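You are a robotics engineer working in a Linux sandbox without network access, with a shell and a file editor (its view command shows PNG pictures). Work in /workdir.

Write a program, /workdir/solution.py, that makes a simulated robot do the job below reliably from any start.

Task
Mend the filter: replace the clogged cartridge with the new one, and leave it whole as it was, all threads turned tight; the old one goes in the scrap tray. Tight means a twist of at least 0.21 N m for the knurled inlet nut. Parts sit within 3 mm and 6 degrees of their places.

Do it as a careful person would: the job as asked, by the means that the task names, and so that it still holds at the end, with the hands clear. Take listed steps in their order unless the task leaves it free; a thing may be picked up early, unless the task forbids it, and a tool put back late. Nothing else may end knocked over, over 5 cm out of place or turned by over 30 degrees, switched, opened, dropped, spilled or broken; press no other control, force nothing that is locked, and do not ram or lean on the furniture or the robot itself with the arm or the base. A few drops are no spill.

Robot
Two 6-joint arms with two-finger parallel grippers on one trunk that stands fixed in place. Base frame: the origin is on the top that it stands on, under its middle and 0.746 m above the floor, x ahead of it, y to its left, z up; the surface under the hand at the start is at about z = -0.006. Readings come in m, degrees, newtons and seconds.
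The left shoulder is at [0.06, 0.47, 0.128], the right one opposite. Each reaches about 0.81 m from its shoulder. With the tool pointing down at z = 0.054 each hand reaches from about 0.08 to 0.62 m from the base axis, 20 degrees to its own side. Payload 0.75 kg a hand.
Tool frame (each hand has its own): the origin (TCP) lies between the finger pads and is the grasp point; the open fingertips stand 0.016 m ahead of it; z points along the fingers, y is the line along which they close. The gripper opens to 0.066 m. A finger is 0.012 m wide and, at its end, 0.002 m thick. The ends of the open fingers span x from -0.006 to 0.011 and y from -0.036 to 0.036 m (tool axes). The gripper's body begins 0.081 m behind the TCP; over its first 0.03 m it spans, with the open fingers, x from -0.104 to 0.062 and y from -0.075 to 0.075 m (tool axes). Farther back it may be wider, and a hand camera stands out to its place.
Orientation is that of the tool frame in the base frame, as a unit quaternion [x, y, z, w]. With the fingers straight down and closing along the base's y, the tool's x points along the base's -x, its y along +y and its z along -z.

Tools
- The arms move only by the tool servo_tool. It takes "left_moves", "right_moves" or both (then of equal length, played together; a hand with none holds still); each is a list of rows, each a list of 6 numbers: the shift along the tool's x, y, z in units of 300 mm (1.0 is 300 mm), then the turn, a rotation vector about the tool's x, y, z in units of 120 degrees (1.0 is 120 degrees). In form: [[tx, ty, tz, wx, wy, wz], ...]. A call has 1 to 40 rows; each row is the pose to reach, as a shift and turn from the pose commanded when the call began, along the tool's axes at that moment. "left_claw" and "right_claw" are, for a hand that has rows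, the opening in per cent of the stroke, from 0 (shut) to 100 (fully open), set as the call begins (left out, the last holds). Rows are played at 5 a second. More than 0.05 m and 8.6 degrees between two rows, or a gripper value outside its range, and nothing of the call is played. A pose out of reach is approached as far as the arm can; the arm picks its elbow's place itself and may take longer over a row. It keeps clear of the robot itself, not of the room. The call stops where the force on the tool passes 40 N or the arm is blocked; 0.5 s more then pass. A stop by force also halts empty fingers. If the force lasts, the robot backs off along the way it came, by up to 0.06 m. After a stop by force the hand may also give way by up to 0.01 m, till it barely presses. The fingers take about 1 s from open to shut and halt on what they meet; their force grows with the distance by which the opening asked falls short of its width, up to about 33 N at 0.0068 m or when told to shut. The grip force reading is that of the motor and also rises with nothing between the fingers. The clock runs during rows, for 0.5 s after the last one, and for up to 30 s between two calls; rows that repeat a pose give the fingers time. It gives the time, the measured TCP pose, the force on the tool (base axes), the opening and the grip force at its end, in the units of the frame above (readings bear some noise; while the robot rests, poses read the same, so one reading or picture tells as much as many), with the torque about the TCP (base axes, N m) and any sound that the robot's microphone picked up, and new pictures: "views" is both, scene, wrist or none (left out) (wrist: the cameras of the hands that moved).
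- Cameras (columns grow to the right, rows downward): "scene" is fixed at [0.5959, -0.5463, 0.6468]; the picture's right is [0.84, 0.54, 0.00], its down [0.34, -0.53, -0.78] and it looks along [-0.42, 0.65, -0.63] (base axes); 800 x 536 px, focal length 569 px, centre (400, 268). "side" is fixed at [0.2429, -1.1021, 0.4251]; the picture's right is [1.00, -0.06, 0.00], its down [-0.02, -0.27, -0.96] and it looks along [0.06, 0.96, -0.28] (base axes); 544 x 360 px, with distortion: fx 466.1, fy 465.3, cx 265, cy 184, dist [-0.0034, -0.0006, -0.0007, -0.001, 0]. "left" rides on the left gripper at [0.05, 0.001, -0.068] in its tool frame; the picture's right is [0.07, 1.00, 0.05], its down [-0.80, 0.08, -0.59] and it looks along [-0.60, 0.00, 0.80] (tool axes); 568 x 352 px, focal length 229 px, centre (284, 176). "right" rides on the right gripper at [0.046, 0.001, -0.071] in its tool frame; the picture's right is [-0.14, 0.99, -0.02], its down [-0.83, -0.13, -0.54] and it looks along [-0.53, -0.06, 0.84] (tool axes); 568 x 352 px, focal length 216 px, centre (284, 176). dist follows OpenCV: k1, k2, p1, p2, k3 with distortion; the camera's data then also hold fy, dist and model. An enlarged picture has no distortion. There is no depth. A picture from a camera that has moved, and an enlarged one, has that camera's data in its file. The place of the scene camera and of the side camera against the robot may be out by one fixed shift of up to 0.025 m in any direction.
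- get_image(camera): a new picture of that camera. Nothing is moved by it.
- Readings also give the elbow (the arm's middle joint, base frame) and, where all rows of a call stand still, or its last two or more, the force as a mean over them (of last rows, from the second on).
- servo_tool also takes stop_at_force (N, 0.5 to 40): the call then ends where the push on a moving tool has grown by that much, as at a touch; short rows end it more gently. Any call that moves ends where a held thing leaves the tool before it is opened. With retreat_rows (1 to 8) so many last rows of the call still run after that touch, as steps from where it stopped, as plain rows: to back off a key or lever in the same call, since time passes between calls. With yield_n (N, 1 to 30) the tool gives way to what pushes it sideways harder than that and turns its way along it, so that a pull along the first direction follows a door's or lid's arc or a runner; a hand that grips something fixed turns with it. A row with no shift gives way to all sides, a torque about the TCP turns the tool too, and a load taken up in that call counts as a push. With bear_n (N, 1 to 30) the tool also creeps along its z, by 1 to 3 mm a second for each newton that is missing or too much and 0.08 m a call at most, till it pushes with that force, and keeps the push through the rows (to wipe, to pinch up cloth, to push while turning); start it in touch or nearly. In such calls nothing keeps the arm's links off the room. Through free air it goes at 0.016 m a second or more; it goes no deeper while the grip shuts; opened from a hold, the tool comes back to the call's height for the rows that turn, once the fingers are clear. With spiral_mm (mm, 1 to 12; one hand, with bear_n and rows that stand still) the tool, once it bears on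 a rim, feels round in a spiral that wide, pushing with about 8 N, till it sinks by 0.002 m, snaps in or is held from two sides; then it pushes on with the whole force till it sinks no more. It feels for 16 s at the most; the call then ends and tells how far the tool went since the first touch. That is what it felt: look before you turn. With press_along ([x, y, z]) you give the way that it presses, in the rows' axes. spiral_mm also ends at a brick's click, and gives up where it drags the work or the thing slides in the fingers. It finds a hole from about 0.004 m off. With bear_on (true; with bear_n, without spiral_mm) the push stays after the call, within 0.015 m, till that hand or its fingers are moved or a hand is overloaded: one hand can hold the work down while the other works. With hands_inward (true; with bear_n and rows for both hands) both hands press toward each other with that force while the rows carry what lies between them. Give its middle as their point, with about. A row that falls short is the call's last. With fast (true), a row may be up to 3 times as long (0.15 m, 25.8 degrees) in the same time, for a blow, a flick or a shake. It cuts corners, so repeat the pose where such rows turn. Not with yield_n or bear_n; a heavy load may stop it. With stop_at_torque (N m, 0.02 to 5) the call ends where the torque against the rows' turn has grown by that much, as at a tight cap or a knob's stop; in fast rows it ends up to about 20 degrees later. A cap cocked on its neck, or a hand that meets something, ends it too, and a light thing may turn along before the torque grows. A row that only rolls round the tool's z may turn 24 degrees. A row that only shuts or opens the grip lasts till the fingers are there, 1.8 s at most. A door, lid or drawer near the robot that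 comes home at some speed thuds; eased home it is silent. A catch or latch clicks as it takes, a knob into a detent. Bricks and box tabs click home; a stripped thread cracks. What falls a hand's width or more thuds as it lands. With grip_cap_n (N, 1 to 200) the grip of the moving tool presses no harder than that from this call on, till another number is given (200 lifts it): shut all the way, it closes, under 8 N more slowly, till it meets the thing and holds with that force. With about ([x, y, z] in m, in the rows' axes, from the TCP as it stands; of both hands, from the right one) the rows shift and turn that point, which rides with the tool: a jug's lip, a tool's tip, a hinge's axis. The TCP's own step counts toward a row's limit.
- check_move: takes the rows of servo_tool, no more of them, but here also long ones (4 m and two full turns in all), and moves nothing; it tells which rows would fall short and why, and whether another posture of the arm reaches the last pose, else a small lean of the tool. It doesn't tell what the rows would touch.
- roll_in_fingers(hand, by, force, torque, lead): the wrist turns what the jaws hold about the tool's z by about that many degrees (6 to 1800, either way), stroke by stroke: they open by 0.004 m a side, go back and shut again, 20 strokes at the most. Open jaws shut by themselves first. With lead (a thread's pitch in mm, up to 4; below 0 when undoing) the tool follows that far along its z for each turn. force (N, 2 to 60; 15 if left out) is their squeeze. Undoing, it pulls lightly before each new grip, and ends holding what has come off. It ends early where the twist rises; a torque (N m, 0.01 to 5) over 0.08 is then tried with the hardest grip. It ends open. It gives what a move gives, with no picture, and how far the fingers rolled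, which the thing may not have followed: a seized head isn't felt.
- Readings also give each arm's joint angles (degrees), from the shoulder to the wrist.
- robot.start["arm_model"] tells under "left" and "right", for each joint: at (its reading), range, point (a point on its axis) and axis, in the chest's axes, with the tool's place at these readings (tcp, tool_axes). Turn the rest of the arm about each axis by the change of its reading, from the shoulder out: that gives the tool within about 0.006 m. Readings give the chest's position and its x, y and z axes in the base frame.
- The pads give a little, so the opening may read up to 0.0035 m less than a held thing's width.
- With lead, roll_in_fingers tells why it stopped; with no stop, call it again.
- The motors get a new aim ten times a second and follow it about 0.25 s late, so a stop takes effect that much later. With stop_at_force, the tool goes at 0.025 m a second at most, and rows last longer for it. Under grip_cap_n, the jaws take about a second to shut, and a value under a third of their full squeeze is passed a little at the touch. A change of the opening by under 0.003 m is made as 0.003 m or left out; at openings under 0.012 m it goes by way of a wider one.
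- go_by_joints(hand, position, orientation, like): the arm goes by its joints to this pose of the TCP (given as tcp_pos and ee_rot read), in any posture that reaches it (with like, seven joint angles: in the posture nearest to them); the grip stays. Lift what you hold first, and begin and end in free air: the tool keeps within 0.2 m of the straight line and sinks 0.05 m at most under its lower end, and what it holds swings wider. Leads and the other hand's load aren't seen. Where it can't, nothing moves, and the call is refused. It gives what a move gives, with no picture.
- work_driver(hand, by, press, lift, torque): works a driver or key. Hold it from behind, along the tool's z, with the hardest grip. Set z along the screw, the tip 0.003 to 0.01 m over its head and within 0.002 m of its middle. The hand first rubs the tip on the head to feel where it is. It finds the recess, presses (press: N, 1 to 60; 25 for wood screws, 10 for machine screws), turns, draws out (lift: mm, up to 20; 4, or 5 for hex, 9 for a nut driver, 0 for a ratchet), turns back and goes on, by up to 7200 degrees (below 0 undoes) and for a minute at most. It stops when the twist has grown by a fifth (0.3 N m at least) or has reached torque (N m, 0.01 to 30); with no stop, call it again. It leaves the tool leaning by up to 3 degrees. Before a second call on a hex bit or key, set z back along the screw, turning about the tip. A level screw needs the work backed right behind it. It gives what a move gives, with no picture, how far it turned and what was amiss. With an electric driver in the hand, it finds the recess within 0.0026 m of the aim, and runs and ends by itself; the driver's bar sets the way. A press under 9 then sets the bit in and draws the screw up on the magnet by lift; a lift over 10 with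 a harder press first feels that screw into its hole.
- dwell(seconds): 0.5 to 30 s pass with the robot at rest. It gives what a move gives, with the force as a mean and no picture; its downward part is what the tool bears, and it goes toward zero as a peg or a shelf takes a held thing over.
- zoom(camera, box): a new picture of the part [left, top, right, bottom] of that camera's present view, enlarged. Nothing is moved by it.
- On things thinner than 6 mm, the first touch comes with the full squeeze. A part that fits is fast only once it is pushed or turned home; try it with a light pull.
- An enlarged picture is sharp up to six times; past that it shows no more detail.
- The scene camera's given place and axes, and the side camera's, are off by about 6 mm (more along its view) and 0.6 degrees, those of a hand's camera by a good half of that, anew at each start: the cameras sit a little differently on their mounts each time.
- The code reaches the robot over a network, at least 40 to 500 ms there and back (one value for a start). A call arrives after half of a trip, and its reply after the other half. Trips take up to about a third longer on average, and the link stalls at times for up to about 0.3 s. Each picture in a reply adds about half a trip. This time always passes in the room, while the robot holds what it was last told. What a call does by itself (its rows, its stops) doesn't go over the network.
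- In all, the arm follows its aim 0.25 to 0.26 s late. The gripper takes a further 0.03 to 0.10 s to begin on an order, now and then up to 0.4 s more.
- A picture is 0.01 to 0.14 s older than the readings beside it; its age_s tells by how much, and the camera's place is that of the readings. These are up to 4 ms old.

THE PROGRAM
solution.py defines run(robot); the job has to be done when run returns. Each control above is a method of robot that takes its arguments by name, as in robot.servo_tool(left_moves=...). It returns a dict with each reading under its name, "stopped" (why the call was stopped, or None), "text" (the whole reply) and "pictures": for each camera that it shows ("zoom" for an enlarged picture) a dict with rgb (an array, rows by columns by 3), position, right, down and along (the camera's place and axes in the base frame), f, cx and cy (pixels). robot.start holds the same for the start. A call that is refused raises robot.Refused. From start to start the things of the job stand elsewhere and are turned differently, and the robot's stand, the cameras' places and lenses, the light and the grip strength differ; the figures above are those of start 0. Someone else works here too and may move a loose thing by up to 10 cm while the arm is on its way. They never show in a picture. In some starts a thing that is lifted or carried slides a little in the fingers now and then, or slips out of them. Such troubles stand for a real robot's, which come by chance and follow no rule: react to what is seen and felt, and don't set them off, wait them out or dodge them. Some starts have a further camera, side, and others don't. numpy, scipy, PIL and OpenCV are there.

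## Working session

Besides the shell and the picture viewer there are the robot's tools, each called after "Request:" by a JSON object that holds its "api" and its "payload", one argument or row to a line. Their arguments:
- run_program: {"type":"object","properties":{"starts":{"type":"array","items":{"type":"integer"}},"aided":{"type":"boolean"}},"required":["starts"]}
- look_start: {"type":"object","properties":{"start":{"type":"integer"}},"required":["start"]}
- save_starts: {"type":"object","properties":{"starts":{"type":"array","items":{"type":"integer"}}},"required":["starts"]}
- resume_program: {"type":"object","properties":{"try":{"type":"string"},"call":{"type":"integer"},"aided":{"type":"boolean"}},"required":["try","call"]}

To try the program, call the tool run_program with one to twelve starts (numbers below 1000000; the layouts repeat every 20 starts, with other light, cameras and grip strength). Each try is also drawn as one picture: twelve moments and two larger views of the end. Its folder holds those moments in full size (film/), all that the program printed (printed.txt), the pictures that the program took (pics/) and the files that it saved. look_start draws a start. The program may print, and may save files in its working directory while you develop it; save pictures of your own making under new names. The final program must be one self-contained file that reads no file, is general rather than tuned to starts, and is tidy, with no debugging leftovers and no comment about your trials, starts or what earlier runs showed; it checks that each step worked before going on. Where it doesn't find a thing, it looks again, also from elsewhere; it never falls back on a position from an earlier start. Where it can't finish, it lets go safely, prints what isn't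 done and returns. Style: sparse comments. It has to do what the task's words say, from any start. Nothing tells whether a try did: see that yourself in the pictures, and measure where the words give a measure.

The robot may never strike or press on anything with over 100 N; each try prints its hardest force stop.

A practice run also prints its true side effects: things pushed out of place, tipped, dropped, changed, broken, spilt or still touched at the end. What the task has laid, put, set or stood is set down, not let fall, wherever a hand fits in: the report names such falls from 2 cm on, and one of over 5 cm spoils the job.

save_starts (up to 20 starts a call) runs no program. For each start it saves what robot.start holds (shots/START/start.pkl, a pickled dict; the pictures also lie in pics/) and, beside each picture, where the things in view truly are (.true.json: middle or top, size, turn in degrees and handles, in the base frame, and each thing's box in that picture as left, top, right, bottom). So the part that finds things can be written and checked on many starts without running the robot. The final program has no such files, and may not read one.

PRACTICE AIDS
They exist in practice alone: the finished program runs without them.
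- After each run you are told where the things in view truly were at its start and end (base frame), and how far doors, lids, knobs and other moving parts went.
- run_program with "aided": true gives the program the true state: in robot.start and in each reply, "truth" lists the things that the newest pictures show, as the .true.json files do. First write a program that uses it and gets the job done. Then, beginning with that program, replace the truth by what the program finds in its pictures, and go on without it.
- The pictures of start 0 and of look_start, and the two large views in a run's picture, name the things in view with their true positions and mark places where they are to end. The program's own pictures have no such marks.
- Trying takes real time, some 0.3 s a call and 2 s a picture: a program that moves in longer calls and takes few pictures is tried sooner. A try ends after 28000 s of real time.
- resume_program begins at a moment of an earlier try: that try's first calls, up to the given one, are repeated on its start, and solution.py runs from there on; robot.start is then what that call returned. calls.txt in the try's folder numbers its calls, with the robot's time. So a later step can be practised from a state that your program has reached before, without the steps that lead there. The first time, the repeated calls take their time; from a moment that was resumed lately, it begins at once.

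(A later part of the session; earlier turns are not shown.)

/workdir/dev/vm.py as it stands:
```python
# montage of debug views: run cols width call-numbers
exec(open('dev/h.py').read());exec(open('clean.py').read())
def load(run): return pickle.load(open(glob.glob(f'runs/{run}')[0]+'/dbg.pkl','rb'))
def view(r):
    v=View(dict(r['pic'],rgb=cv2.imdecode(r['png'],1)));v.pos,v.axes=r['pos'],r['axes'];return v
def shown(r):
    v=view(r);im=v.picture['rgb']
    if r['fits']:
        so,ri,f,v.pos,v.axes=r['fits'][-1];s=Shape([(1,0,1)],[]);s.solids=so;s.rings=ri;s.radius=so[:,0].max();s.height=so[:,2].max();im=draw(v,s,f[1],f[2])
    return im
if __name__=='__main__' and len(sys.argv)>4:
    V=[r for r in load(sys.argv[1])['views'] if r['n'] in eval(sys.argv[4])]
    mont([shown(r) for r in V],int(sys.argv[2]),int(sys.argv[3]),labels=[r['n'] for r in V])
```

```bash
cd /workdir; sed -n 1,470p src/c_job.py
```

```text
def hand_points(opening):
    """Points on the hand in tool axes: rail, housing, camera, fingers; the fingertips come last."""
    points = []
    for x0, x1, y, levels in ((-0.035, 0.035, 0.075, (0.078,)), (-0.13, -0.04, 0.03, (0.085, 0.15)),
                              (0.04, 0.07, 0.016, (0.056, 0.09))):
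        points += [(x, side, -z) for x in np.linspace(x0, x1, int((x1 - x0) / 0.017) + 2)
                   for side in np.linspace(-y, y, int(y / 0.009) + 2) for z in levels]
    for t in np.linspace(1, 0, 7):
        points += [(x * (0.008 + 0.014 * t), y * (opening / 2 + 0.003 + 0.04 * t), TIP - 0.085 * t)
                   for x in (-1, 1) for y in (-1, 1)]
    return np.array(points)


def clearance(tcps, axes, points, posts):
    """Distance from the hand at each pose to each upright post (x, y, radius, top)."""
    room = (tcps[:, None] + points @ axes.transpose(0, 2, 1))[:, :, None]
    beside = np.hypot(room[..., 0] - posts[:, 0], room[..., 1] - posts[:, 1]) - posts[:, 2]
    return np.maximum(beside, room[..., 2] - posts[:, 3]).min(1)


def crossing(origins, targets):
    """The point nearest to a bundle of sight lines, with stray lines weighted down."""
    rays = unit(targets - origins)
    off = np.eye(3) - rays[:, :, None] * rays[:, None]
    point = np.median(targets, 0)
    for _ in range(8):
        weights = 1 / (0.3 + (norm(np.einsum("nij,nj->ni", off, point - origins), axis=1) / MM) ** 2)
        point = np.linalg.solve(np.einsum("n,nij->ij", weights, off),
                                np.einsum("n,nij,nj->i", weights, off, origins))
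    return point


# ---------------------------------------------------------------- the job

# Heights over the table for a filter of the nominal size.
BLOCK, FIRST_SEAT, SHELL_TOP, STUD_TOP, NUT_TOP = np.array([22, 47.3, 122.3, 133.5, 148.3]) * MM
THREAD, PITCH = 10 * MM, 1.5 * MM
TIGHT, ENOUGH = 0.3, 0.24
GRIP_DEPTH = {"nut": 6.5 * MM, "cartridge": 2.5 * MM, "shell": 20 * MM}
SIDE_GRIP = {"nut": 19 * MM, "cartridge": 11.5 * MM, "shell": 30 * MM}
REACH = 0.615
TRAY = np.array([0.096, 0.115])
TRUNK = [(0, 0, 0.05, 0.1), (0, 0, 0.025, 1.0)]
YAWS = rot(np.arange(0, 360, 10)[:, None] * DEG * UP)
# Calibration views: lean away from the shoulder, lean sideways, roll (degrees), distance (m).
SIGHTS = [(0, 0, 0, 0.13), (0, 0, -50, 0.11), (-20, 0, -60, 0.09), (0, 22, -30, 0.06), (22, 0, 0, 0.1),
          (0, 0, 0, 0.04), (0, -22, 25, 0.06), (-20, 0, 40, 0.05), (0, 0, 75, 0.045)]
ROUND_ABOUT = list(product([0], (0, -20, 20), range(-135, 136, 45)))
TUMBLED = [np.cos(tilt) * UP + np.sin(tilt) * way for tilt in (35 * DEG, 65 * DEG, 90 * DEG, 115 * DEG)
           for way in YAWS[::2, 0]] + [-UP]
STEP = 4 * MM
TABLE = square(0.44, STEP) + [0.2, 0, 0]


def cell(points):
    index = np.rint((points - TABLE[0, 0]) / STEP).astype(int).clip(0, len(TABLE) - 1)
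    return index[..., 1], index[..., 0]


class Part:
    def __init__(self, kind, colour=None):
        self.kind, self.colour = kind, colour
        self.top, self.axis = None, UP
        self.grip = None  # top and axis in the tool's frame
        self.lost = False
        self.misses = []  # closing directions of the grips that have failed in a row

    def __str__(self):
        return f"{self.colour} {self.kind}" if self.colour else self.kind


class Job:
    def __init__(self, robot):
        self.robot = robot
        self.arms = [Arm(robot, "left"), Arm(robot, "right")]
        self.fixed = [Camera(robot, name) for name in ("scene", "side") if name in robot.start["pictures"]]
        self.scale, self.shapes = 1.0, shapes(1.0)
        self.foot = self.main = self.tray = None  # foot: where the filter's axis meets the table
        self.table = -0.005
        self.nut, self.shell, self.new = Part("nut"), Part("shell"), Part("cartridge", "new")
        self.stack = [Part("cartridge") for _ in range(3)] + [self.shell, self.nut]
        self.parts = self.stack + [self.new]
        self.bare = np.zeros(TABLE.shape[:2], bool)
        self.inland = np.ones(TABLE.shape[:2])  # how far each cell is from large things, such as the leaflet
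        self.bumps = 0
        self.twist = 0.0
        self.todo = ["open the filter", "put the clogged cartridge in the scrap tray",
                     "fit the new cartridge", "close the filter", "tighten the nut"]

    def level(self, height):
        return self.foot + height * self.scale * UP

    def seat(self, part):
        """Where a part's top belongs on the filter."""
        if part.kind != "cartridge":
            return self.level(NUT_TOP if part is self.nut else SHELL_TOP)
        below = self.stack.index(part) if part in self.stack else len(self.stack)
        return self.level(FIRST_SEAT) + (below + 1) * self.shapes["cartridge"].height * UP

    def opening(self, part):
        return min(2 * self.shapes[part.kind].radius + 0.017, STROKE)

    # ---- getting about

    def posts(self, without=None):
        posts = TRUNK + [(*arm.shoulder[:2], 0.08, arm.shoulder[2]) for arm in self.arms]
        if self.foot is not None:
            for radius, height in ((0.068, BLOCK), (0.03, FIRST_SEAT), (0.009, STUD_TOP)):
                posts.append((*self.foot[:2], radius, self.level(height)[2]))
        if self.tray is not None:
            posts.append((*self.tray[:2], 0.07, self.table + 0.021))
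        for part in self.parts:
            if part.top is not None and not part.lost and part is not without:
                posts.append((*part.top[:2], self.shapes[part.kind].radius, part.top[2]))
        return np.array(posts)

    def awkwardness(self, arm, tcps, axes, opening, without=None):
        points, posts = hand_points(opening), self.posts(without)
        room = clearance(tcps, axes, points, posts)
        body = tcps[:, None] + points[:-8] @ axes.transpose(0, 2, 1) - self.table * UP
        roof = (self.inland[cell(body)] + 0.7 * np.maximum(body[..., 2], 0.06)).min(1)
        return (arm.strain(tcps, axes) + 0.1 * arm.joints(tcps, axes)[:, 5] ** 2
                + excess(-room, -0.022, 0.01).sum(1) + excess(-room, 0, 2 * MM) @ (posts[:, 3] > self.table + 0.03)
                + excess(-body[..., 2].min(1), -0.012, 3 * MM) + np.minimum(excess(-roof, -0.03, 0.02), 3))

    def effort(self, arm, point):
        """The distance to a point, or more than the reach if the trunk is in the way."""
        way = (point - arm.shoulder) * FLAT
        share = np.clip(-(arm.shoulder @ way) / (way @ way), 0, 1)
        return norm(way) + (share < 1 and gap(arm.shoulder + share * way, 0) < 0.07)

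    def arm_for(self, point, first):
        """The first arm if it reaches the point, else the nearer one."""
        return first if self.effort(first, point) < REACH else min(self.arms, key=lambda arm: self.effort(arm, point))

    def travel(self, arm, tcp, axes, opening=None, height=0.0):
        """Swing to a pose by the joints, no higher than it takes to clear everything."""
        ends = np.array([arm.q, arm.joints(tcp, axes)])
        tcps, turns = arm.pose(ends)
        wrists = arm.wrist(tcps, turns)
        spans = norm(wrists, axis=1)
        points = hand_points(max(arm.width, opening or 0))
        posts = np.vstack([self.posts(arm.held), (0, 0, np.inf, self.table)])
        if arm.held:
            shape, (top, axis) = self.shapes[arm.held.kind], arm.held.grip
            rims = [circle(top - depth * axis, shape.radius, axis)[::2] for depth in (0, shape.height)]
            points = np.vstack([points, top - shape.height * axis, *rims])
        needed = np.minimum(clearance(tcps, turns, points, posts).min(0) - 2 * MM, 0.018)
        detours, routes = [], []
        for z in np.arange(max(tcps[:, 2].min(), height), max(tcps[:, 2].max(), 0.26) + 0.02, 0.02):
            sines = (wrists[:, 2] + np.maximum(z - tcps[:, 2], 0)) / spans
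            raised = np.arcsin(np.minimum(sines, 0.9)) - np.arcsin(wrists[:, 2] / spans)
            raised = np.maximum(np.minimum(raised, 122 * DEG - ends[:, 4]), 0)
            detours.append(ends + raised[:, None] * [0, -1, 0, 0, 1, 0])
        drawn_in = ends * [1, 0, 0, 0, 0, 1] + arm.joints(arm.shoulder + [0.22, 0, 0.14], DOWN)
        for detour in detours + [[detours[-1][0], *drawn_in, detours[-1][1]]]:
            corners = [ends[0], *detour, ends[1]]
            path = np.vstack([np.linspace(a, b, int(np.ceil(np.max(abs(b - a) / DEG / [4, 3, 5, 7, 6, 7]))) + 1)[1:]
                              for a, b in zip(corners, corners[1:])] + [ends[1:]])
            routes.append((max((needed - clearance(*arm.pose(path), points, posts)).max(), 0) // (3 * MM), path))
            if routes[-1][0] == 0:
                break
        arm.parked = False
        if arm.follow(cheapest(routes), claw=opening):
            reason = f"the {arm.side} arm was held up: {arm.reply['stopped'] or 'out of reach'}"
            self.bumps += 1
            arm.line(arm.tcp - 0.05 * arm.axes[:, 2], step=5 * MM)
            raise (Retry if self.bumps < 5 else Failure)(reason)

    def park(self, arm):
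        if not arm.parked:
            self.travel(arm, arm.shoulder * FLAT + [0.2, 0, 0.13], DOWN, STROKE, height=0.17)
            arm.parked = True

    def other(self, arm):
        return self.arms[arm is self.arms[0]]

    def point_at(self, arm, target, lean, sideways, roll, distance):
        """A pose that faces the target, leaning further out where the reach demands it."""
        out = unit((target - arm.shoulder) * FLAT)
        for extra in range(0, 75, 3):
            tilt = ((lean + extra) * np.cross(out, UP) + sideways * out) * DEG
            axes = rot(tilt) @ rot((np.arctan2(out[1], out[0]) - roll * DEG) * UP) @ DOWN
            tcp = target + axes @ [0.6 * max(distance - 0.06, 0), 0, -distance]
            if arm.strain(tcp, axes) < 1:
                return tcp, axes, extra
        return None

    def vantage(self, arm, target, angles, distance, used=()):
        """A pose that faces the target, clear of everything and unlike those used, further back if need be."""
        rated = []
        for choice, back in product(angles, (0, 0.03, 0.06)):
            pose = self.point_at(arm, target, *choice, distance + back)
            if pose and clearance(pose[0][None], pose[1][None], hand_points(STROKE), self.posts()).min() > 0.02:
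                alike = sum(excess(-norm(rotvec(axes.T @ pose[1])), -1.3, 0.6) for _, axes in used)
                cost = self.awkwardness(arm, pose[0][None], pose[1][None], STROKE)[0]
                rated.append((cost + alike + 40 * back + 0.02 * abs(choice[1]), pose[:2]))
        return cheapest(rated)

    # ---- finding things

    def views(self):
        """Looks at the table by the fixed cameras, then by the hands."""
        for camera in self.fixed:
            for arm in self.arms:
                self.park(arm)
            yield camera.look()
        for arm in sorted(self.arms, key=lambda arm: arm is not self.main):
            yield from self.sweep(arm)

    def sweep(self, arm):
        """Looks all round by a hand's camera from over the middle of its side."""
        target = np.array([0.24, 0.25 * arm.shoulder[1], 0.19])
        for roll in range(-150, 151, 50):
            self.park(self.other(arm))
            self.travel(arm, *self.point_at(arm, target, 0, 0, roll, 0.06)[:2], STROKE, height=0.22)
            yield arm.camera.look()

    def chart(self, view):
        """Add the bare table that a picture shows to the map."""
        self.bare |= view.plain(TABLE + self.table * UP, STEP)
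        known = [gap(TABLE, place) < 0.09 for place in (self.foot, self.tray) if place is not None]
        self.inland = inset(inset(~np.any([self.bare, *known], 0)) * STEP < 0.08) * STEP - 0.08

    def candidates(self, view, shape, axes=(UP,), above=0.0, near=UP, within=np.inf):
        """Likely poses of a part in a picture, each looked at enlarged, and the shift that puts it on the table."""
        tiles = TABLE[::10, ::10].reshape(-1, 3) + (self.table + above) * UP
        pixels, size = view.pixel(tiles), view.log.shape[1::-1]
        reached = np.min([gap(tiles, arm.shoulder) for arm in self.arms], 0) < REACH + 0.05
        shown = ((pixels > -50) & (pixels - 50 < size)).all(1)
        tiles = tiles[reached & shown & (self.inland[cell(tiles)] > -0.05) & (gap(tiles, near) < within + 0.03)]
        found = [Fit(*peak, axis) for axis in axes for peak in view.scan(shape, tiles + shape.rest(axis), axis, 6)]
        found = view.ranked(shape, [fit for fit in found if fit.score > 0.26])
        for _ in range(6):
            if not found:
                return
            _, top, axis = found[0]
            middle = shape.middle(top, axis)
            close = view.camera.zoom(middle, shape.height / 2 + 0.035)
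            fit = close.recognise(shape, top - shape.rest(axis), [axis, *axes])
            ray = fit.top - close.pos
            stretch = (self.table + above + shape.hang(fit.axis) - fit.top[2]) / ray[2]
            if abs(stretch) < 0.15 and self.inland[cell(middle)] > -0.025:
                yield close, fit, stretch * ray
            found = [other for other in found if gap(shape.middle(other.top, other.axis), middle) > 0.025]

    def is_part(self, part, view, fit):
        shape = self.shapes[part.kind]
        if fit.score < 0.4 or (fit.axis[2] < 0.97 and view.weaker_half(shape, fit) < 0.22):
            return False
        if part.kind == "cartridge":
            return view.cartridge_colour(shape, fit.top, fit.axis) == part.colour
        return part is self.shell or view.metals(shape, fit) > 0.3

    def finds(self, part, view, axes, **region):
        for close, fit, shift in self.candidates(view, self.shapes[part.kind], axes, **region):
            if self.is_part(part, close, fit) and (fit.score > 0.68 or not self.taken(part, close, fit)):
                yield close, fit, shift

    def likely_places(self, part):
        for view in self.views():
            changes = view.since(view.camera.first) if view.camera.first else view
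            for source, axes in ((view, (UP,)), (changes, TUMBLED)):
                for _, fit, shift in sorted(self.finds(part, source, axes), key=lambda find: -find[1].score):
                    yield fit.top + shift - self.shapes[part.kind].rest(fit.axis)

    def taken(self, part, view, fit):
        """Whether what was seen is another part whose place is known."""
        ray = unit(self.shapes[part.kind].middle(fit.top, fit.axis) - view.pos)
        return any(norm(np.cross(self.shapes[other.kind].middle(other.top, other.axis) - view.pos, ray)) < 0.018
                   for other in self.parts if other is not part and other.top is not None)

    def search(self, part):
        """Find a part anywhere on the table."""
        for _ in range(2):
            if any(self.confirm(part, place, 0.05) for place in self.likely_places(part)):
                return
            for view in self.views():
                self.chart(view)
        raise Failure(f"the {part} is nowhere to be seen")

    def confirm(self, part, place, within):
        """Look for a part near a place with a hand's camera, till two looks from different sides agree."""
        shape, arm = self.shapes[part.kind], self.arm_for(place, self.main)
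        used, seen = [], []
        while len(used) < min(len(seen) + 2, 5):
            pose = self.vantage(arm, place, ROUND_ABOUT, (0.14 if seen else 0.21) + shape.height, used)
            if not pose:
                break
            used.append(pose)
            self.park(self.other(arm))
            self.travel(arm, *pose, STROKE, height=0 if seen else 0.2)
            view = arm.camera.zoom(place + shape.height / 2 * UP, shape.height / 2 + within + 0.02)
            for close, fit, shift in islice(self.finds(part, view, [UP, *TUMBLED], near=place, within=within), 1):
                _, top, axis = self.right_way(arm, part, close, fit)
                top, within = (top, 0.02) if arm.calibrated else (top + shift, 0.04)
                place = top - shape.rest(axis)
                for earlier, way in seen:
                    same = abs(way @ axis) if part.kind == "cartridge" else way @ axis
                    if same > 0.93 and gap(earlier, place) < within:
                        part.top, part.axis, part.lost = top, axis, False
                        return True
                seen.append((place, axis))
        return False

    def right_way(self, arm, part, view, fit):
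        """Settle which end of a loose part is its top; of a cartridge's like ends, the handier one."""
        shape = self.shapes[part.kind]
        over = Fit(fit.score, fit.top - shape.height * fit.axis, -fit.axis)
        if part.kind == "cartridge":
            return fit if fit.axis @ (2 * UP + unit((arm.shoulder - fit.top) * FLAT)) > 0 else over
        over = view.fit(shape, over.top, over.axis, across(over.axis))
        return view.ranked(shape, [fit, over._replace(score=over.score - 0.03)])[0]

    def tray_in(self, view):
        """The middle of the tray, if all of it shows in this picture."""
        grid = TABLE + (self.table + 0.012) * UP
        red = view.sample(cv2.GaussianBlur(view.redness(), (0, 0), 1), grid)
        red = (red > np.median(view.redness()) + 0.5) & (gap(grid, self.foot) > 0.075)
        outlines, _ = cv2.findContours(np.uint8(red), cv2.RETR_EXTERNAL, cv2.CHAIN_APPROX_SIMPLE)
        for outline in sorted(outlines, key=cv2.contourArea, reverse=True)[:3]:
            middle, sides, _ = cv2.minAreaRect(outline)
            ratio = (np.sort(sides) + 1) * STEP / TRAY
            if ratio.min() > 0.88 and ratio.max() < 1.4 and cv2.contourArea(outline) > 0.65 * np.prod(sides):
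                return TABLE[0, 0] + np.r_[middle, 0] * STEP + (self.table + 3.5 * MM) * UP
        return None

    def search_tray(self, taken=()):
        for view in chain(taken, self.views()):
            tray = self.tray_in(view)
            if tray is not None:
                self.tray = tray
                return
        raise Failure("the scrap tray is nowhere to be seen")

    # ---- calibration

    def solve(self, arm, sightings, mark, touch=None):
        """Fit the arm's errors, a mark's place and the parts' size to sightings of the mark."""
        def misfit(x):
            arm.errors = x[:12]
            rows = [x / np.r_[DOUBT, [0.05] * 3 if arm is self.main else [0.01, 0.01, 2 * MM], 0.03]]
            for view, seen in sightings:
                arm.place_view(view)
                miss = (mark + x[12:15] - view.pos) @ view.axes - seen * (1 + x[15])
                off = np.r_[across(seen) @ miss / (0.25 * MM), miss @ seen / (seen @ seen) / 0.01]
                rows.append(off / (1 + off @ off / 9) ** 0.25)
            if touch:
                tcp, axes = arm.pose(touch[0] + x[:6])
                rows.append([(tcp[2] + TIP * axes[2, 2] - mark[2] - x[14] - touch[1]) / (0.4 * MM)])
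            return np.concatenate(rows)

        x = least_squares(misfit, np.r_[arm.errors, np.zeros(4)], x_scale=0.01, max_nfev=40).x
        misfit(x)
        arm.note(arm.reply)
        return mark + x[12:15], 1 + x[15]

    def calibrate(self, arm, kind, mark, axis=UP):
        """Learn an arm's errors by looking at a part from all round."""
        shape, sightings = self.shapes[kind], []
        base = (self.point_at(arm, mark, 0, 0, 0, 0.06) or [0])[-1]
        proud = (shape.hang(-axis) if axis[2] < 0.9 else 0) * UP
        for lean, sideways, roll, distance in SIGHTS:
            pose = self.vantage(arm, mark + proud, [(lean + base, sideways, roll)], distance)
            if not pose:
                continue
            self.travel(arm, *pose, STROKE, height=0 if sightings else 0.24)
            doubt = 0.06 if len(sightings) < 2 else 0.02
            view = arm.camera.zoom(mark - 0.02 * axis, doubt + 0.025)
            fit = view.locate(shape, mark, doubt, axis, across(axis))
            if fit.score > 0.35:
                sightings.append((view, (fit.top - view.pos) @ view.axes))
                mark, _ = self.solve(arm, sightings, mark)
            elif not sightings and distance < 0.1:
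                break
        if len(sightings) < (5 if arm is self.main else 4):
            arm.errors = np.zeros(12)
            arm.note(arm.reply)
            raise Retry(f"the {arm.side} camera did not make out the {kind}")
        arm.calibrated = True
        return mark, [view for view, _ in sightings]

    def calibrate_on(self, arm, part):
        try:
            part.top, _ = self.calibrate(arm, part.kind, part.top, part.axis)
        except Retry:
            part.lost = True
            raise

    def measure_filter(self, arm, mark):
        """The filter's size and place in the arm's own terms, by sight and one touch."""
        mark, views = self.calibrate(arm, "filter", mark)
        top = mark - self.shapes["nut"].height * UP
        sightings = [(v, (v.fit(self.shapes["shell"], top).top - v.pos) @ v.axes) for v in views]
        top, size = self.solve(arm, sightings, top)
        nut = shapes(self.scale * size)["nut"]
        fits = [best_of(v.refine(nut, top + (nut.height + slack) * UP, UP, (), STAGES[1:])
                        for slack in (0, 1.5 * MM, 3 * MM)) for v in views]
        offset = crossing(np.array([v.pos for v in views]), np.array([fit.top for fit in fits])) - top
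        axes = self.point_at(arm, top + offset, 0, 0, 0, TIP)[1]
        contact = top + offset + TIP * UP
        arm.line(contact + 0.022 * UP, axes, claw=0.014)
        arm.settle(contact + 7 * MM * UP, axes, MM)
        if arm.feel(contact - 13 * MM * UP, axes, share=0.5) and abs(arm.tcp[2] - contact[2]) < 8 * MM:
            top, size = self.solve(arm, sightings, top, (arm.read, offset[2] - 0.5 * MM))
        arm.line(arm.tcp + 0.02 * UP)
        self.scale *= size
        self.shapes = shapes(self.scale)
        self.foot = top + offset * FLAT - SHELL_TOP * self.scale * UP
        self.table = self.foot[2]
        for part in self.stack:
            part.top = self.seat(part)
        self.nut.top = top + offset

    def find_filter(self):
        shape = self.shapes["filter"]
        for view in self.views():
            for _, fit, shift in self.candidates(view, shape, above=NUT_TOP - shape.height):
                if fit.score > 0.38 and angle(fit.axis, UP) < 12 * DEG:
                    mark = fit.top + shift
                    self.main = min(self.arms, key=lambda arm: gap(mark, arm.shoulder))
                    try:
                        self.park(self.other(self.main))
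                        return self.measure_filter(self.main, mark)
                    except Retry as trouble:
                        print(trouble)
                        break
        raise Failure("the filter is nowhere to be seen")

    def survey(self):
        """Map the table, line the fixed cameras up on the filter, and find the tray and the new cartridge."""
        views = list(self.sweep(self.main))
        self.park(self.main)
        for camera in self.fixed:
            close = camera.zoom(self.level(0.09), 0.11)
            fit = close.locate(self.shapes["filter"], self.nut.top, 0.06)
            if fit.score > 0.35:
                sideways = across(fit.top - close.pos)
                camera.shift = sideways @ (self.nut.top - fit.top) @ sideways
            camera.first = camera.look()
        self.search_tray(views + [camera.first for camera in self.fixed])
        for view in views:
            self.chart(view)
        self.search(self.new)

    def free_spot(self, part, arms):
        """Where a part's top can stand on bare table, in reach of these arms."""
        distance = gap(TABLE, self.foot)
        cost = excess(-inset(self.bare) * STEP, -0.06, 0.012) + excess(-distance, -0.14, 0.01) + (distance / 0.2) ** 2
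        cost += excess(-gap(TABLE, 0), -0.16, 0.015) + excess(-gap(TABLE, self.tray), -0.13, 0.012)
        cost += excess(-TABLE[..., 0], -0.08, 5 * MM) + excess(-self.inland, -0.13, 0.05)
        for arm in arms:
            span = gap(TABLE, arm.shoulder)
            cost += excess(span, 0.53, 0.03) + excess(span, REACH - 0.03, 5 * MM) + excess(-span, -0.3, 0.02) + 3 * span
        for other in self.parts:
            if other is not part and other not in self.stack:
                cost += excess(-gap(TABLE, other.top), -0.12 if self.shell in (part, other) else -0.1, 0.012)
        return TABLE.reshape(-1, 3)[cost.argmin()] + (self.table + self.shapes[part.kind].height) * UP

    # ---- handling

    def raised(self, part, top):
        """Where a part's top is once lifted clear of what it stands on."""
        if gap(top, self.foot) < 0.035:
            return top * FLAT + (self.level(STUD_TOP)[2] + self.shapes[part.kind].height + 0.014) * UP
        return top + 0.02 * UP

    def plan_grip(self, arm, part, goal):
```

```bash
cd /workdir; sed -n 470,910p src/c_job.py
```

```text
    def plan_grip(self, arm, part, goal):
        """The tool's pose for gripping a part such that it can also be brought to the goal."""
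        shape, opening, plans = self.shapes[part.kind], self.opening(part), []
        standing = abs(part.axis[2]) > 0.8
        if standing:
            upward = part.axis * np.sign(part.axis[2])
            tcp = part.top - GRIP_DEPTH[part.kind] * upward + (part.axis[2] < 0) * shape.height * upward
            level = rot(turn_onto(UP, upward)) @ YAWS @ DOWN
        else:
            tcp = part.top - SIDE_GRIP[part.kind] * part.axis + 6 * MM * UP
            heading = np.arctan2(part.axis[1], part.axis[0])
            level = rot(np.outer([heading, heading + np.pi], UP)) @ DOWN
        if part.axis[2] < 0.8:
            leans = [-40, -30, -20, 0, 20, 30, 40]
        else:
            leans = [0] if part is self.nut and gap(tcp, arm.shoulder) < 0.57 else [0, -8, 8, -16, 16, -25, 25]
        for lean in np.array(leans) * DEG:
            axes = level @ rot([0, lean, 0])
            lifted = tcp + np.maximum(self.raised(part, part.top) - part.top, 0.04) * UP
            cost = self.awkwardness(arm, np.tile(tcp, (len(axes), 1)), axes, opening, part) + arm.strain(lifted, axes)
            if part.axis[2] > 0.8:
                there = YAWS @ DOWN @ rot([0, lean, 0])
                low, high = (top - GRIP_DEPTH[part.kind] * UP for top in (goal, self.raised(part, goal)))
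                cost += (self.awkwardness(arm, np.tile(low, (len(there), 1)), there, opening, part)
                         + arm.strain(high, there)).min() + 6 * abs(lean)
            else:
                cost += 10 * axes[:, :, 2] @ part.axis
            for closing in part.misses:
                cost += 6 * (abs(axes[:, :, 1] @ closing) > 0.9) + 4 * abs(lean)
            plans.append((cost.min(), axes[cost.argmin()]))
        return tcp, cheapest(plans)

    def sight(self, arm, part):
        """Measure a part that the hand is over; tells whether it is there."""
        shape = self.shapes[part.kind]
        view = arm.camera.zoom(part.top - shape.height / 2 * part.axis, shape.radius + 0.03)
        fit = view.locate(shape, part.top, 0.02, part.axis, across(part.axis))
        if part.kind == "cartridge" and not part.colour:
            part.colour = view.cartridge_colour(shape, fit.top, fit.axis)
        if part not in self.stack:
            fit = self.right_way(arm, part, view, fit)
        if not self.is_part(part, view, fit):
            return False
        if angle(fit.axis, UP) < 8 * DEG:
            fit = view.fit(shape, fit.top)
        ray = fit.top - view.pos
        higher = fit.top[2] - part.top[2]
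        part.top, part.axis = fit.top - (abs(higher) < 4 * MM) * 0.5 * higher * ray / ray[2], fit.axis
        part.lost = False
        return True

    def check_grip(self, arm):
        """See how the held part sits in the fingers, where it may have slid or swung."""
        part = arm.held
        shape, hinge = self.shapes[part.kind], arm.axes[:, 1]
        top, axis = arm.tcp + arm.axes @ part.grip[0], arm.axes @ part.grip[1]
        view = arm.camera.zoom(top - 0.01 * axis, shape.radius + 0.018)
        slides = (square(0.018, 2 * MM).reshape(-1, 3)[:, [0, 2, 1]] + GRIP_DEPTH[part.kind] / 2 * UP) @ arm.axes.T
        guesses = []
        for swing in rot(np.arange(-60, 61, 10)[:, None] * DEG * hinge):
            tops = arm.tcp + swing @ (top - arm.tcp) + slides
            points, tangents = shape.outline(view.pos - tops.mean(0), swing @ axis, 40)
            scores = view.match(tops[:, None] + points, tangents, MM)
            guesses.append(Fit(scores.max(), tops[scores.argmax()], swing @ axis))
        swung = best_of(view.fit(shape, *start, [hinge]) for start in ((top, axis), best_of(guesses)[1:]))
        fit = best_of(view.fit(shape, start, axis) for start in (top, swung.top))
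        if swung.score > fit.score + 0.04 and angle(swung.axis, axis) > 2.5 * DEG:
            fit = swung
        if fit.score > 0.3:
            part.grip = (fit.top - arm.tcp) @ arm.axes, fit.axis @ arm.axes
        return arm.tcp + arm.axes @ part.grip[0]

    def close_on(self, arm, part):
        arm.claw(0)
        if abs(arm.width + 1.5 * MM - 2 * self.shapes[part.kind].radius) > 6 * MM:
            arm.claw(self.opening(part))
            arm.line(arm.tcp + 0.04 * UP)
            raise Retry(f"the fingers missed the {part}")

    def pick(self, arm, part, tcp, axes):
        part.misses.append(axes[:, 1])
        part.lost = part not in self.stack
        arm.settle(tcp + (GRIP_DEPTH[part.kind] + TIP + 2 * MM) * UP, axes, 0.8 * MM)
        if arm.feel(tcp, axes):
            if arm.tcp[2] - tcp[2] > 0.011:
                if part not in self.stack:
                    self.rake(arm, part)
                arm.line(arm.tcp + 0.03 * UP)
                raise Retry(f"the fingers found no room beside the {part}")
            tcp = tcp * FLAT + (arm.tcp[2] + 2.5 * MM) * UP
        if norm(arm.tcp - tcp) > 2 * MM:
            arm.line(tcp, axes)
        if part is self.nut and part in self.stack:
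            self.unscrew(arm)
        else:
            self.close_on(arm, part)
        top = (part.top - arm.tcp) @ arm.axes
        arm.held, part.grip = part, (top * [1, 0, 1], unit(part.axis @ arm.axes * [1, 0, 1]))
        part.lost, part.misses = False, []
        if part in self.stack:
            self.stack.remove(part)
        self.lift(arm, self.raised(part, part.top)[2])

    def rake(self, arm, part):
        """Draw a part away from whatever it lies against, with the inside of a finger."""
        posts = self.posts(part)
        nearest = posts[(gap(posts[:, :3], arm.tcp) - posts[:, 2]).argmin(), :3]
        away = self.tray - arm.tcp if gap(arm.tcp, self.tray) < 0.055 else arm.tcp - nearest
        way = unit(arm.axes[:, 1] * FLAT)
        arm.line(arm.tcp + 2 * MM * UP, free=False)
        arm.line(arm.tcp + 0.03 * np.sign(away @ way) * way, step=2 * MM, free=False)

    def lift(self, arm, height):
        """Raise the held part's top straight up to a height."""
        top = arm.tcp + arm.axes @ arm.held.grip[0]
        for _ in range(3):
            arm.line(arm.tcp + (height - top[2]) * UP, step=5 * MM, free=False)
            top = self.check_grip(arm)
            if top[2] > height - 8 * MM:
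                return
        self.release(arm)
        raise Retry("a part would not come up")

    def release(self, arm):
        part, arm.held = arm.held, None
        part.top, part.axis = arm.tcp + arm.axes @ part.grip[0], arm.axes @ part.grip[1]
        arm.claw(self.opening(part))
        clear = part.top[2] + self.shapes[part.kind].hang(-part.axis)
        if gap(part.top, self.foot) < 8 * MM:
            self.stack.append(part)
            clear = max(clear, self.level(STUD_TOP)[2] - 0.015)
        arm.line(arm.tcp * FLAT + (clear + 0.04) * UP)

    def plan_hold(self, arm, goal):
        """The tool's axes for holding its part at the goal, as upright as the table allows."""
        part = arm.held
        top, axis = part.grip
        for slant in np.arange(0, 181, 10) * DEG:
            upward = rot(unit(turn_onto(axis, -UP)) * slant) @ axis
            axes = YAWS @ DOWN @ rot(turn_onto(upward, -UP))
            sunk = self.shapes[part.kind].height - self.shapes[part.kind].hang(axes[0] @ axis)
            cost = (self.awkwardness(arm, goal - sunk * UP - axes @ top, axes, self.opening(part), part)
                    + arm.strain(self.raised(part, goal) - axes @ top, axes))
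            if cost.min() < 8 or angle(upward, -UP) < 30 * DEG:
                # Should it topple, the next grip has to come from the opposite side.
                opposite = np.roll(cost, len(cost) // 2).clip(0, 12)
                return axes[(cost + 0.5 * (slant > 20 * DEG) * opposite).argmin()]

    def set_down(self, arm, goal, over=0.02):
        """Stand the held part on the table or in the tray, with its top at the goal."""
        part = arm.held
        shape = self.shapes[part.kind]
        floor = goal - shape.height * UP
        for _ in range(3):
            axes, before = self.plan_hold(arm, goal), part.grip
            tcp = floor + shape.hang(axes @ part.grip[1]) * UP - axes @ part.grip[0]
            self.travel(arm, tcp + over * UP, axes)
            self.check_grip(arm)
            if angle(before[1], part.grip[1]) < 5 * DEG:
                break
        tcp = floor + shape.hang(axes @ part.grip[1]) * UP - axes @ part.grip[0]
        arm.line(arm.tcp - 4 * MM * UP, axes)
        arm.feel(tcp - 12 * MM * UP, axes)
        if arm.tcp[2] < tcp[2] + 10 * MM:
            return self.release(arm)
        self.bare[gap(TABLE, goal) < 0.04] = False
        arm.line(arm.tcp + 0.02 * UP)
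        raise Retry(f"something is in the way of the {part}")

    def bin(self, arm):
        """Look at the tray from beside it, then set the held part down in it."""
        out = unit((self.tray - arm.shoulder) * FLAT)
        for side in (1, -1):
            axes = rot((np.arctan2(out[1], out[0]) + side * np.pi / 2) * UP) @ DOWN
            tcp = self.tray - 0.11 * out + 0.015 * axes[:, 0] + 0.19 * UP
            self.travel(arm, tcp, axes)
            tray = self.tray_in(arm.camera.look())
            if tray is not None:
                self.tray = tray
                break
        else:
            self.set_down(arm, self.free_spot(arm.held, self.arms))
            self.search_tray()
            return
        if self.arm_for(self.tray, arm) is arm:
            self.set_down(arm, self.tray + self.shapes["cartridge"].height * UP, over=0.035)

    def thread_on(self, arm):
        """Lower the held part over the stud onto its seat."""
        part = arm.held
        seat, height = self.seat(part) + (part is self.nut) * THREAD * UP, self.shapes[part.kind].height
        for nudge in np.array([(0, 0), (1.5, 0), (-1.5, 0), (0, 1.5), (0, -1.5)]) * MM:
            for _ in range(3):
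                axes, before = self.plan_hold(arm, seat), part.grip
                self.travel(arm, self.raised(part, seat) - axes @ part.grip[0], axes)
                self.check_grip(arm)
                if norm(before[0] - part.grip[0]) < 3 * MM and angle(before[1], part.grip[1]) < 4 * DEG:
                    break
            if self.askew(part):
                raise Retry(f"the {part} sits askew in the fingers")
            axes = rot(turn_onto(axes @ part.grip[1], UP)) @ axes
            offset = axes @ (np.r_[nudge, 0] - part.grip[0])
            arm.settle(self.level(STUD_TOP) + (height + 2 * MM) * UP + offset, axes)
            goal = seat + offset
            for force in (9, 12, 15):
                start = arm.tcp[2]
                arm.feel(goal - 0.012 * UP, axes, force)
                if arm.tcp[2] < goal[2] + 2 * MM or start - arm.tcp[2] < MM:
                    break
                goal = arm.tcp * FLAT + goal * UP
            part.top = self.check_grip(arm)
            if part.top[2] < seat[2] + 4 * MM and gap(part.top, seat) < 5 * MM:
                return self.screw_on(arm) if part is self.nut else self.release(arm)
            print(f"the {part} caught on its way down")
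            self.lift(arm, self.raised(part, seat)[2])
        raise Retry(f"the {part} would not go on")

    def askew(self, part):
        skew = angle(part.grip[1], -UP)
        return skew > 28 * DEG or (part is self.nut and (skew > 5 * DEG or gap(part.grip[0], 0) > 3.5 * MM))

    # ---- the thread

    def stroke_range(self, arm):
        """The half turn of the wrist over the nut that keeps clearest of everything."""
        rolls = np.arange(-150, 151, 15) * DEG
        tcps, axes = arm.pose(np.c_[np.tile(arm.q[:5], (len(rolls), 1)), rolls])
        cost = self.awkwardness(arm, tcps, axes, self.opening(self.nut), self.nut)
        first = np.convolve(cost, np.ones(13), "valid").argmin()
        return rolls[first], rolls[first + 12]

    def regrip(self, arm, roll):
        nut = self.nut
        if arm.width < self.opening(nut) - 4 * MM:
            arm.claw(self.opening(nut))
        arm.roll(roll - arm.q[5])
        tcp = nut.top - GRIP_DEPTH["nut"] * UP
        for _ in range(4):
            if gap(arm.tcp, tcp) < 1.7 * MM and -2 * MM < arm.tcp[2] - tcp[2] < 3 * MM:
                break
            arm.line(tcp, rot(turn_onto(arm.axes[:, 2], -UP)) @ arm.axes)
        self.close_on(arm, nut)

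    def unscrew(self, arm):
        """Undo the nut by half turns until a light pull lifts it."""
        low, high = self.stroke_range(arm)
        free = self.seat(self.nut)[2] + THREAD
        self.twist = 0.0
        for stroke in range(24):
            self.regrip(arm, high)
            if stroke == 0:
                arm.roll(-15 * DEG, step=3 * DEG)
            arm.roll(low - arm.q[5], PITCH / 2, 15 * DEG)
            self.nut.top = self.foot * FLAT + min(self.nut.top[2] + PITCH / 2, free) * UP
            if self.nut.top[2] > free - 3 * MM:
                start = arm.tcp
                cut = arm.line(start + 7 * MM * UP, step=3 * MM, free=False)
                rise, pull = arm.tcp[2] - start[2], -arm.reading("contact_force")[2]
                if not cut and rise > (1.5 + 0.2 * pull) * MM and arm.width > 0.024:
                    self.nut.top = self.nut.top + arm.tcp - start
                    return
                arm.relax()
        arm.claw(self.opening(self.nut))
        arm.line(arm.tcp + 0.04 * UP)
        raise Retry("the nut does not come off")

    def screw_on(self, arm):
        """Run the nut down by half turns, the last ones slowly, and tighten it."""
        nut, arm.held = self.nut, None
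        self.stack.append(nut)
        low, high = self.stroke_range(arm)
        seat = self.seat(nut)
        left, idle = nut.top[2] - seat[2], [0.0]
        for stroke in range(26):
            if stroke:
                self.regrip(arm, low)
            start = arm.q[5]
            turn = max(high - start, 0)
            met = arm.roll(turn, -PITCH * turn / (2 * np.pi), (15 if stroke < 8 else 1.5) * DEG, stop_at_torque=0.15)
            left = max(left - PITCH * (arm.q[5] - start) / (2 * np.pi), 0)
            nut.top, nut.axis = seat + left * UP, UP
            if not met:
                idle.append(arm.reading("ft_torque")[2])
            elif left < THREAD / 2:
                self.twist = self.tighten(arm, TIGHT, np.median(idle))
                if self.twist > ENOUGH:
                    break
            elif self.tighten(arm, 0.15, np.median(idle)) > 0.15:
                print("the nut binds far above its seat")
                break
        arm.claw(self.opening(nut))
        arm.line(arm.tcp + 0.045 * UP)

    def tighten(self, arm, wanted, idle):
        """Turn on by single degrees to the twist wanted; gives the highest twist beyond the idle one."""
        twists = []
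        for _ in range(14):
            arm.roll(DEG)
            twists.append(arm.reading("ft_torque")[2] - idle)
            if twists[-1] > wanted:
                break
        return max(twists)

    # ---- the order of work

    def move(self, part, where):
        """Bring a part "aside", to the "tray" or onto the "filter", and see that it got there."""
        for _ in range(16):
            try:
                if self.step(part, where):
                    return
            except Retry as trouble:
                print(trouble)
        raise Failure(f"the {part} could not be put {where if where == 'aside' else 'on the ' + where}")

    def step(self, part, where):
        """One carry toward the goal, by way of the table where one arm can't do it; tells if it is done."""
        for arm in self.arms:
            if arm.held:
                self.set_down(arm, self.free_spot(part, [arm]))
        if part.lost:
            self.recover(part)
        last = self.arm_for(self.tray, self.main) if where == "tray" else self.main
        arm = self.main if part in self.stack else self.arm_for(part.top, last)
        self.park(self.other(arm))
        if not arm.calibrated:
            self.calibrate_on(arm, part)
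        if arm is not last or where == "aside":
            goal = self.free_spot(part, {arm, last})
        else:
            goal = self.seat(part) if where == "filter" else self.tray + self.shapes[part.kind].height * UP

        for _ in range(3):
            tcp, axes = self.plan_grip(arm, part, goal)
            over = max(tcp[2] + GRIP_DEPTH[part.kind] + 0.042, self.level(STUD_TOP)[2] + 0.026 if part in self.stack else 0)
            back = axes[:, 2] * (over - tcp[2]) / axes[2, 2]
            self.travel(arm, tcp + back, axes, self.opening(part), height=0.17 * arm.parked)
            top, axis = part.top, part.axis
            if not self.sight(arm, part) and part not in self.stack:
                part.lost = True
                raise Retry(f"the {part} is not where it was")
            if part in self.stack and norm(part.top - top) < 4 * MM:
                part.top, part.axis = top, axis
            if norm(part.top - top) < 8 * MM and angle(part.axis, axis) < 6 * DEG:
                break
        else:
            raise Retry(f"the looks at the {part} do not agree")
        self.pick(arm, part, tcp + part.top - top, axes)

        if arm is not last or where == "aside":
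            self.set_down(arm, goal)
        elif where == "tray":
            self.bin(arm)
        elif not self.askew(part):
            self.thread_on(arm)
        if arm.held or arm.parked:
            return False
        part.lost = not self.sight(arm, part) and part not in self.stack
        return not part.lost and self.arrived(part, where)

    def arrived(self, part, where):
        shape = self.shapes[part.kind]
        if where == "filter":
            return (part in self.stack and abs(part.top[2] - self.seat(part)[2]) < 3 * MM
                    and (part is not self.nut or self.twist > ENOUGH))
        if where == "tray":
            return gap(shape.middle(part.top, part.axis), self.tray) < 0.025
        return part not in self.stack and angle(part.axis, UP) < 15 * DEG

    def recover(self, part):
        """Find a part that slipped or was moved: it may have fallen back onto the filter."""
        arm = next((arm for arm in self.arms if not arm.parked), self.main)
        arm.claw(STROKE)
        self.robot.dwell(seconds=2)
        last = self.shapes[part.kind].middle(part.top, part.axis) * FLAT + self.table * UP
        if gap(arm.tcp, self.foot) < 0.04:
            part.top, part.axis = self.seat(part) + (part is self.nut) * THREAD * UP, UP
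            arm.line(arm.tcp * FLAT + max(self.level(STUD_TOP)[2] + 0.026, part.top[2] + 0.04) * UP)
            if self.sight(arm, part) and part.top[2] > self.seat(part)[2] - 6 * MM:
                if gap(part.top, self.foot) < 6 * MM:
                    self.stack.append(part)
                return
        part.lost = True
        if not self.confirm(part, last, 0.1):
            self.search(part)

    def mend(self):
        self.find_filter()
        self.survey()
        self.move(self.nut, "aside")
        self.move(self.shell, "aside")
        self.todo.pop(0)
        sound = []
        while self.inspect_top() != "clogged":
            sound.append(self.stack[-1])
            self.move(sound[-1], "aside")
        self.move(self.stack[-1], "tray")
        self.todo.pop(0)
        self.move(self.new, "filter")
        self.todo.pop(0)
        for part in sound[::-1] + [self.shell]:
            self.move(part, "filter")
        self.todo.pop(0)
        self.move(self.nut, "filter")
        self.todo.pop(0)

    def inspect_top(self):
        """The kind of the uppermost cartridge on the filter."""
        if not self.stack:
            raise Failure("none of the cartridges looks clogged")
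        part, arm = self.stack[-1], self.main
        for roll in (0, 60, -60):
            self.travel(arm, *self.point_at(arm, self.level(STUD_TOP), 0, 0, roll, 0.028)[:2], STROKE)
            part.colour = None
            if self.sight(arm, part):
                part.top, part.axis = self.seat(part), UP
                return part.colour
        raise Failure("the cartridges cannot be made out")

    def withdraw(self):
        for arm in self.arms:
            try:
                if arm.held:
                    self.lift(arm, self.raised(arm.held, arm.tcp)[2])
                    self.set_down(arm, self.free_spot(arm.held, [arm]))
                if not arm.parked:
                    arm.claw(STROKE)
                    self.park(arm)
            except (Failure, Retry, self.robot.Refused) as trouble:
                print(trouble)


def run(robot):
    job = Job(robot)
    try:
        job.mend()
    except (Failure, Retry, robot.Refused) as trouble:
        print(f"Stopped: {trouble}. Not done: {', '.join(job.todo)}.")
    else:
        print(f"The filter is mended; the nut took {job.twist:.2f} N m.")
    job.withdraw()
```

View /workdir/start0/pics/000_scene.png

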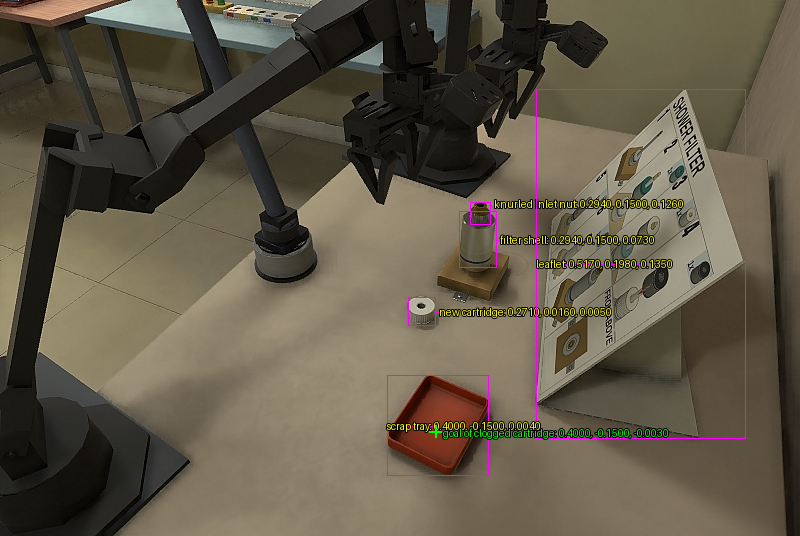

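```bash
cd /workdir; cat dev/nr.py; echo ------; cat dev/nr3.py; ls /tmp/nr.pkl; cat dev/bm.py; ls runs | tail -30; df -h . | tail -1
```

```text
exec(open('dev/vm.py').read().split("if __name__")[0])
np.set_printoptions(precision=2)
R=[]
for run in sorted(glob.glob('runs/01[89]_*/dbg.pkl')):
    D=pickle.load(open(run,'rb'))
    for r in D['views']:
        if len(r['fits'])<3 or len(r['fits'][-1][0])!=2 or r['held']=='nut': continue
        f=r['fits'][-1];fit=Fit(*f[2])
        if fit.score<.3: continue
        v=view(r);v.pos,v.axes=f[3:];sh=shapes(r['scale'])['nut']
        t=r['truth'].get('knurled inlet nut');real=False
        if t:
            on=norm(np.cross(unit(sh.middle(fit.top,fit.axis)-v.pos),t['centre']-v.pos))<.024
            real=int(on)+int(on and abs(angle(fit.axis,UP)/DEG-t['tilt'])<15)
        R.append(dict(run=run[5:-8],n=r['n'],cam=r['cam'],real=real,fit=tuple(fit),rec={k:r[k] for k in('pic','png','scale')},pos=v.pos,axes=v.axes))
pickle.dump(R,open('/tmp/nr.pkl','wb'));print(len(R),[sum(r['real']==k for r in R) for k in range(3)])
------
exec(open('dev/vm.py').read().split("if __name__")[0])
np.set_printoptions(precision=2)
R=pickle.load(open('/tmp/nr.pkl','rb'));X=[];K=[]
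for r in R:
    k=r['rec']['scale'];sh=shapes(k)['nut'];fit=Fit(*r['fit']);T=things(int(r['run'].split('start')[1]))
    ray=fit.top-r['pos'];st=(T['new cartridge']['foot_top_z'][0]+sh.hang(fit.axis)-fit.top[2])/ray[2];p=fit.top+st*ray
    L=T['leaflet'];n=rot((L['yaw']+90)*DEG*UP)[:,0];behind=(p-L['centre'])@n>-.07
    other=min(norm(np.cross(unit(sh.middle(fit.top,fit.axis)-r['pos']),T[n]['centre']-r['pos'])) for n in('new cartridge','filter shell'))<.022
    if r['real']!=2 and (abs(st)>.15 or behind or other): continue
    v=view(dict(r['rec'],pos=r['pos'],axes=r['axes']))
    pts,tan=sh.outline(v.pos-fit.top,fit.axis,72);s,w=v.support((fit.top+pts)[None],tan,.4*MM,.08)
    def yel(P): a,b,c=v.sample(v.log,P[None])[0].T;return np.clip(np.minimum(a-c-.46,b-c-.15)/.15,-1,1)
    g=[[],[]]
    for (rr,d),sg in zip(*sh.metals):
        ring=circle(-d*fit.axis,rr,fit.axis);g[sg<0]+=list(yel(fit.top+ring)[sh.shows(ring,v.pos-fit.top,fit.axis)])
    halo=np.mean(yel(circle(fit.top-.005*fit.axis,.018,ray))>0)
    X.append([r['real'],fit.axis[2],fit.score,np.maximum(s[0],0)@w/w.sum(),v.weaker_half(sh,fit),np.mean(g[0] or [0]),np.mean(g[1]),halo]);K.append((r['run'],r['n'],r['cam']))
X=np.array(X)
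for name,m in (('real tumbled',(X[:,0]==2)&(X[:,1]<=.97)),('fake',(X[:,0]==0)&(X[:,5]>=0)&(X[:,6]<0))):
    print(name,m.sum());print(np.percentile(X[m,2:],[0,5,50,95,100],axis=0).T)
for x,k in zip(X,K):
    if x[0]!=2 and x[5]>.3 and x[6]<-.3 and (x[7]<.1 or (x[2]>.4 and x[4]>.2)): print(k,x)
/tmp/nr.pkl
exec(open('dev/vm.py').read().split("if __name__")[0])
ims=[]
def dt(m): return cv2.distanceTransform(np.uint8(m),cv2.DIST_L2,5)*STEP
P=lambda p:tuple(int(x) for x in (np.array(p[:2])-TABLE[0,0,:2])/STEP*2)
runs=sorted([x[:-8] for x in glob.glob(f'runs/{sys.argv[1]}_*/dbg.pkl')],key=lambda x:int(x.split('start')[1]))
for r in runs:
    s=int(r.split('start')[1]);D=load(r[5:])
    if not D['bare']: continue
    b,inside=D['bare'];b=dt(b);T=things(s)
    im=np.dstack([np.clip(b/.08,0,1)*255]*3);im[inside<-.025]=im[inside<-.025]*.6+[100,0,0];im[inside>.12]*=[.6,1,.6]
    im=cv2.resize(im.astype(np.uint8),None,fx=2,fy=2)
    for n,t in T.items():
        if 'centre' in t:
            cv2.polylines(im,[np.int32([P(p) for p in cv2.boxPoints((tuple(t['centre'][:2]),tuple(t['size'][:2]),t['yaw']))])],True,(0,200,255),2)
    import re
    for m in re.findall(r'spot \[(.*?)\]',open(r+'/log.txt').read()): cv2.circle(im,P(np.array(m.split(),float)/1e3),10,(255,0,255),2)
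    ims.append(im)
mont(ims,4,320,labels=[r[5:] for r in runs])
015_start3
015_start4
015_start5
015_start6
015_start7
015_start8
015_start9
016_start12
016_start2
017_start1
017_start13
017_start14
017_start15
017_start16
017_start18
017_start19
017_start2
017_start5
017_start6
017_start8
017_start9
018_start1
018_start14
018_start15
018_start18
018_start4
018_start7
019_start1
019_start4
019_start9
/dev/vda        252G  6.0G   76G   8% /
```

```bash
cd /workdir; python3 dev/nr3.py 2>&1 | tail -50; python3 dev/bm.py 017 && echo ok
```

```text
real tumbled 79
[[ 0.35  0.4   0.48  0.59  0.62]
 [ 0.45  0.46  0.52  0.62  0.64]
 [-0.18 -0.06  0.3   0.54  0.56]
 [-1.   -0.73  0.77  1.    1.  ]
 [-1.   -1.   -0.92 -0.73 -0.68]
 [ 0.    0.    0.38  0.54  0.62]]
fake 127
[[ 0.3   0.31  0.37  0.5   0.59]
 [ 0.32  0.33  0.41  0.52  0.61]
 [-0.03  0.01  0.11  0.25  0.4 ]
 [ 0.    0.    0.8   1.    1.  ]
 [-1.   -1.   -0.83 -0.17 -0.  ]
 [ 0.    0.    0.25  0.79  1.  ]]
('018_start4', 322, 'left') [ 1.    1.    0.46  0.47  0.31  0.92 -1.    0.  ]
('018_start4', 329, 'scene') [ 0.   -0.04  0.33  0.37  0.04  0.32 -0.91  0.  ]
('018_start4', 385, 'left') [ 1.    1.    0.44  0.46  0.3   0.88 -1.    0.  ]
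('018_start4', 421, 'left') [ 1.    1.    0.45  0.47  0.32  0.92 -1.    0.  ]
('018_start4', 472, 'left') [ 1.    1.    0.45  0.47  0.31  0.92 -1.    0.  ]
('019_start1', 300, 'left') [ 1.    0.86  0.48  0.5   0.21  0.38 -1.    0.  ]
('019_start1', 666, 'left') [ 0.    1.    0.38  0.4   0.28  0.79 -1.    0.  ]
('019_start4', 469, 'scene') [ 0.   -0.05  0.3   0.33  0.05  0.33 -1.    0.  ]
('019_start4', 470, 'scene') [ 0.    0.36  0.34  0.36  0.01  0.68 -0.48  0.  ]
('019_start9', 217, 'left') [ 1.    0.92  0.58  0.59  0.41  0.34 -0.88  0.04]
('019_start9', 392, 'left') [ 0.    0.87  0.34  0.38  0.26  0.88 -1.    0.  ]
('019_start9', 402, 'left') [ 0.    0.88  0.36  0.39  0.25  0.99 -0.88  0.  ]
('019_start9', 416, 'left') [ 0.   -0.29  0.4   0.44  0.2   0.76 -1.    0.29]
('019_start9', 611, 'left') [ 0.    0.9   0.38  0.41  0.32  0.94 -1.    0.  ]
('019_start9', 642, 'left') [ 0.    0.89  0.35  0.38  0.21  0.76 -0.86  0.  ]
('019_start9', 655, 'left') [ 0.   -0.28  0.42  0.45  0.2   0.82 -0.99  0.29]
ok
```

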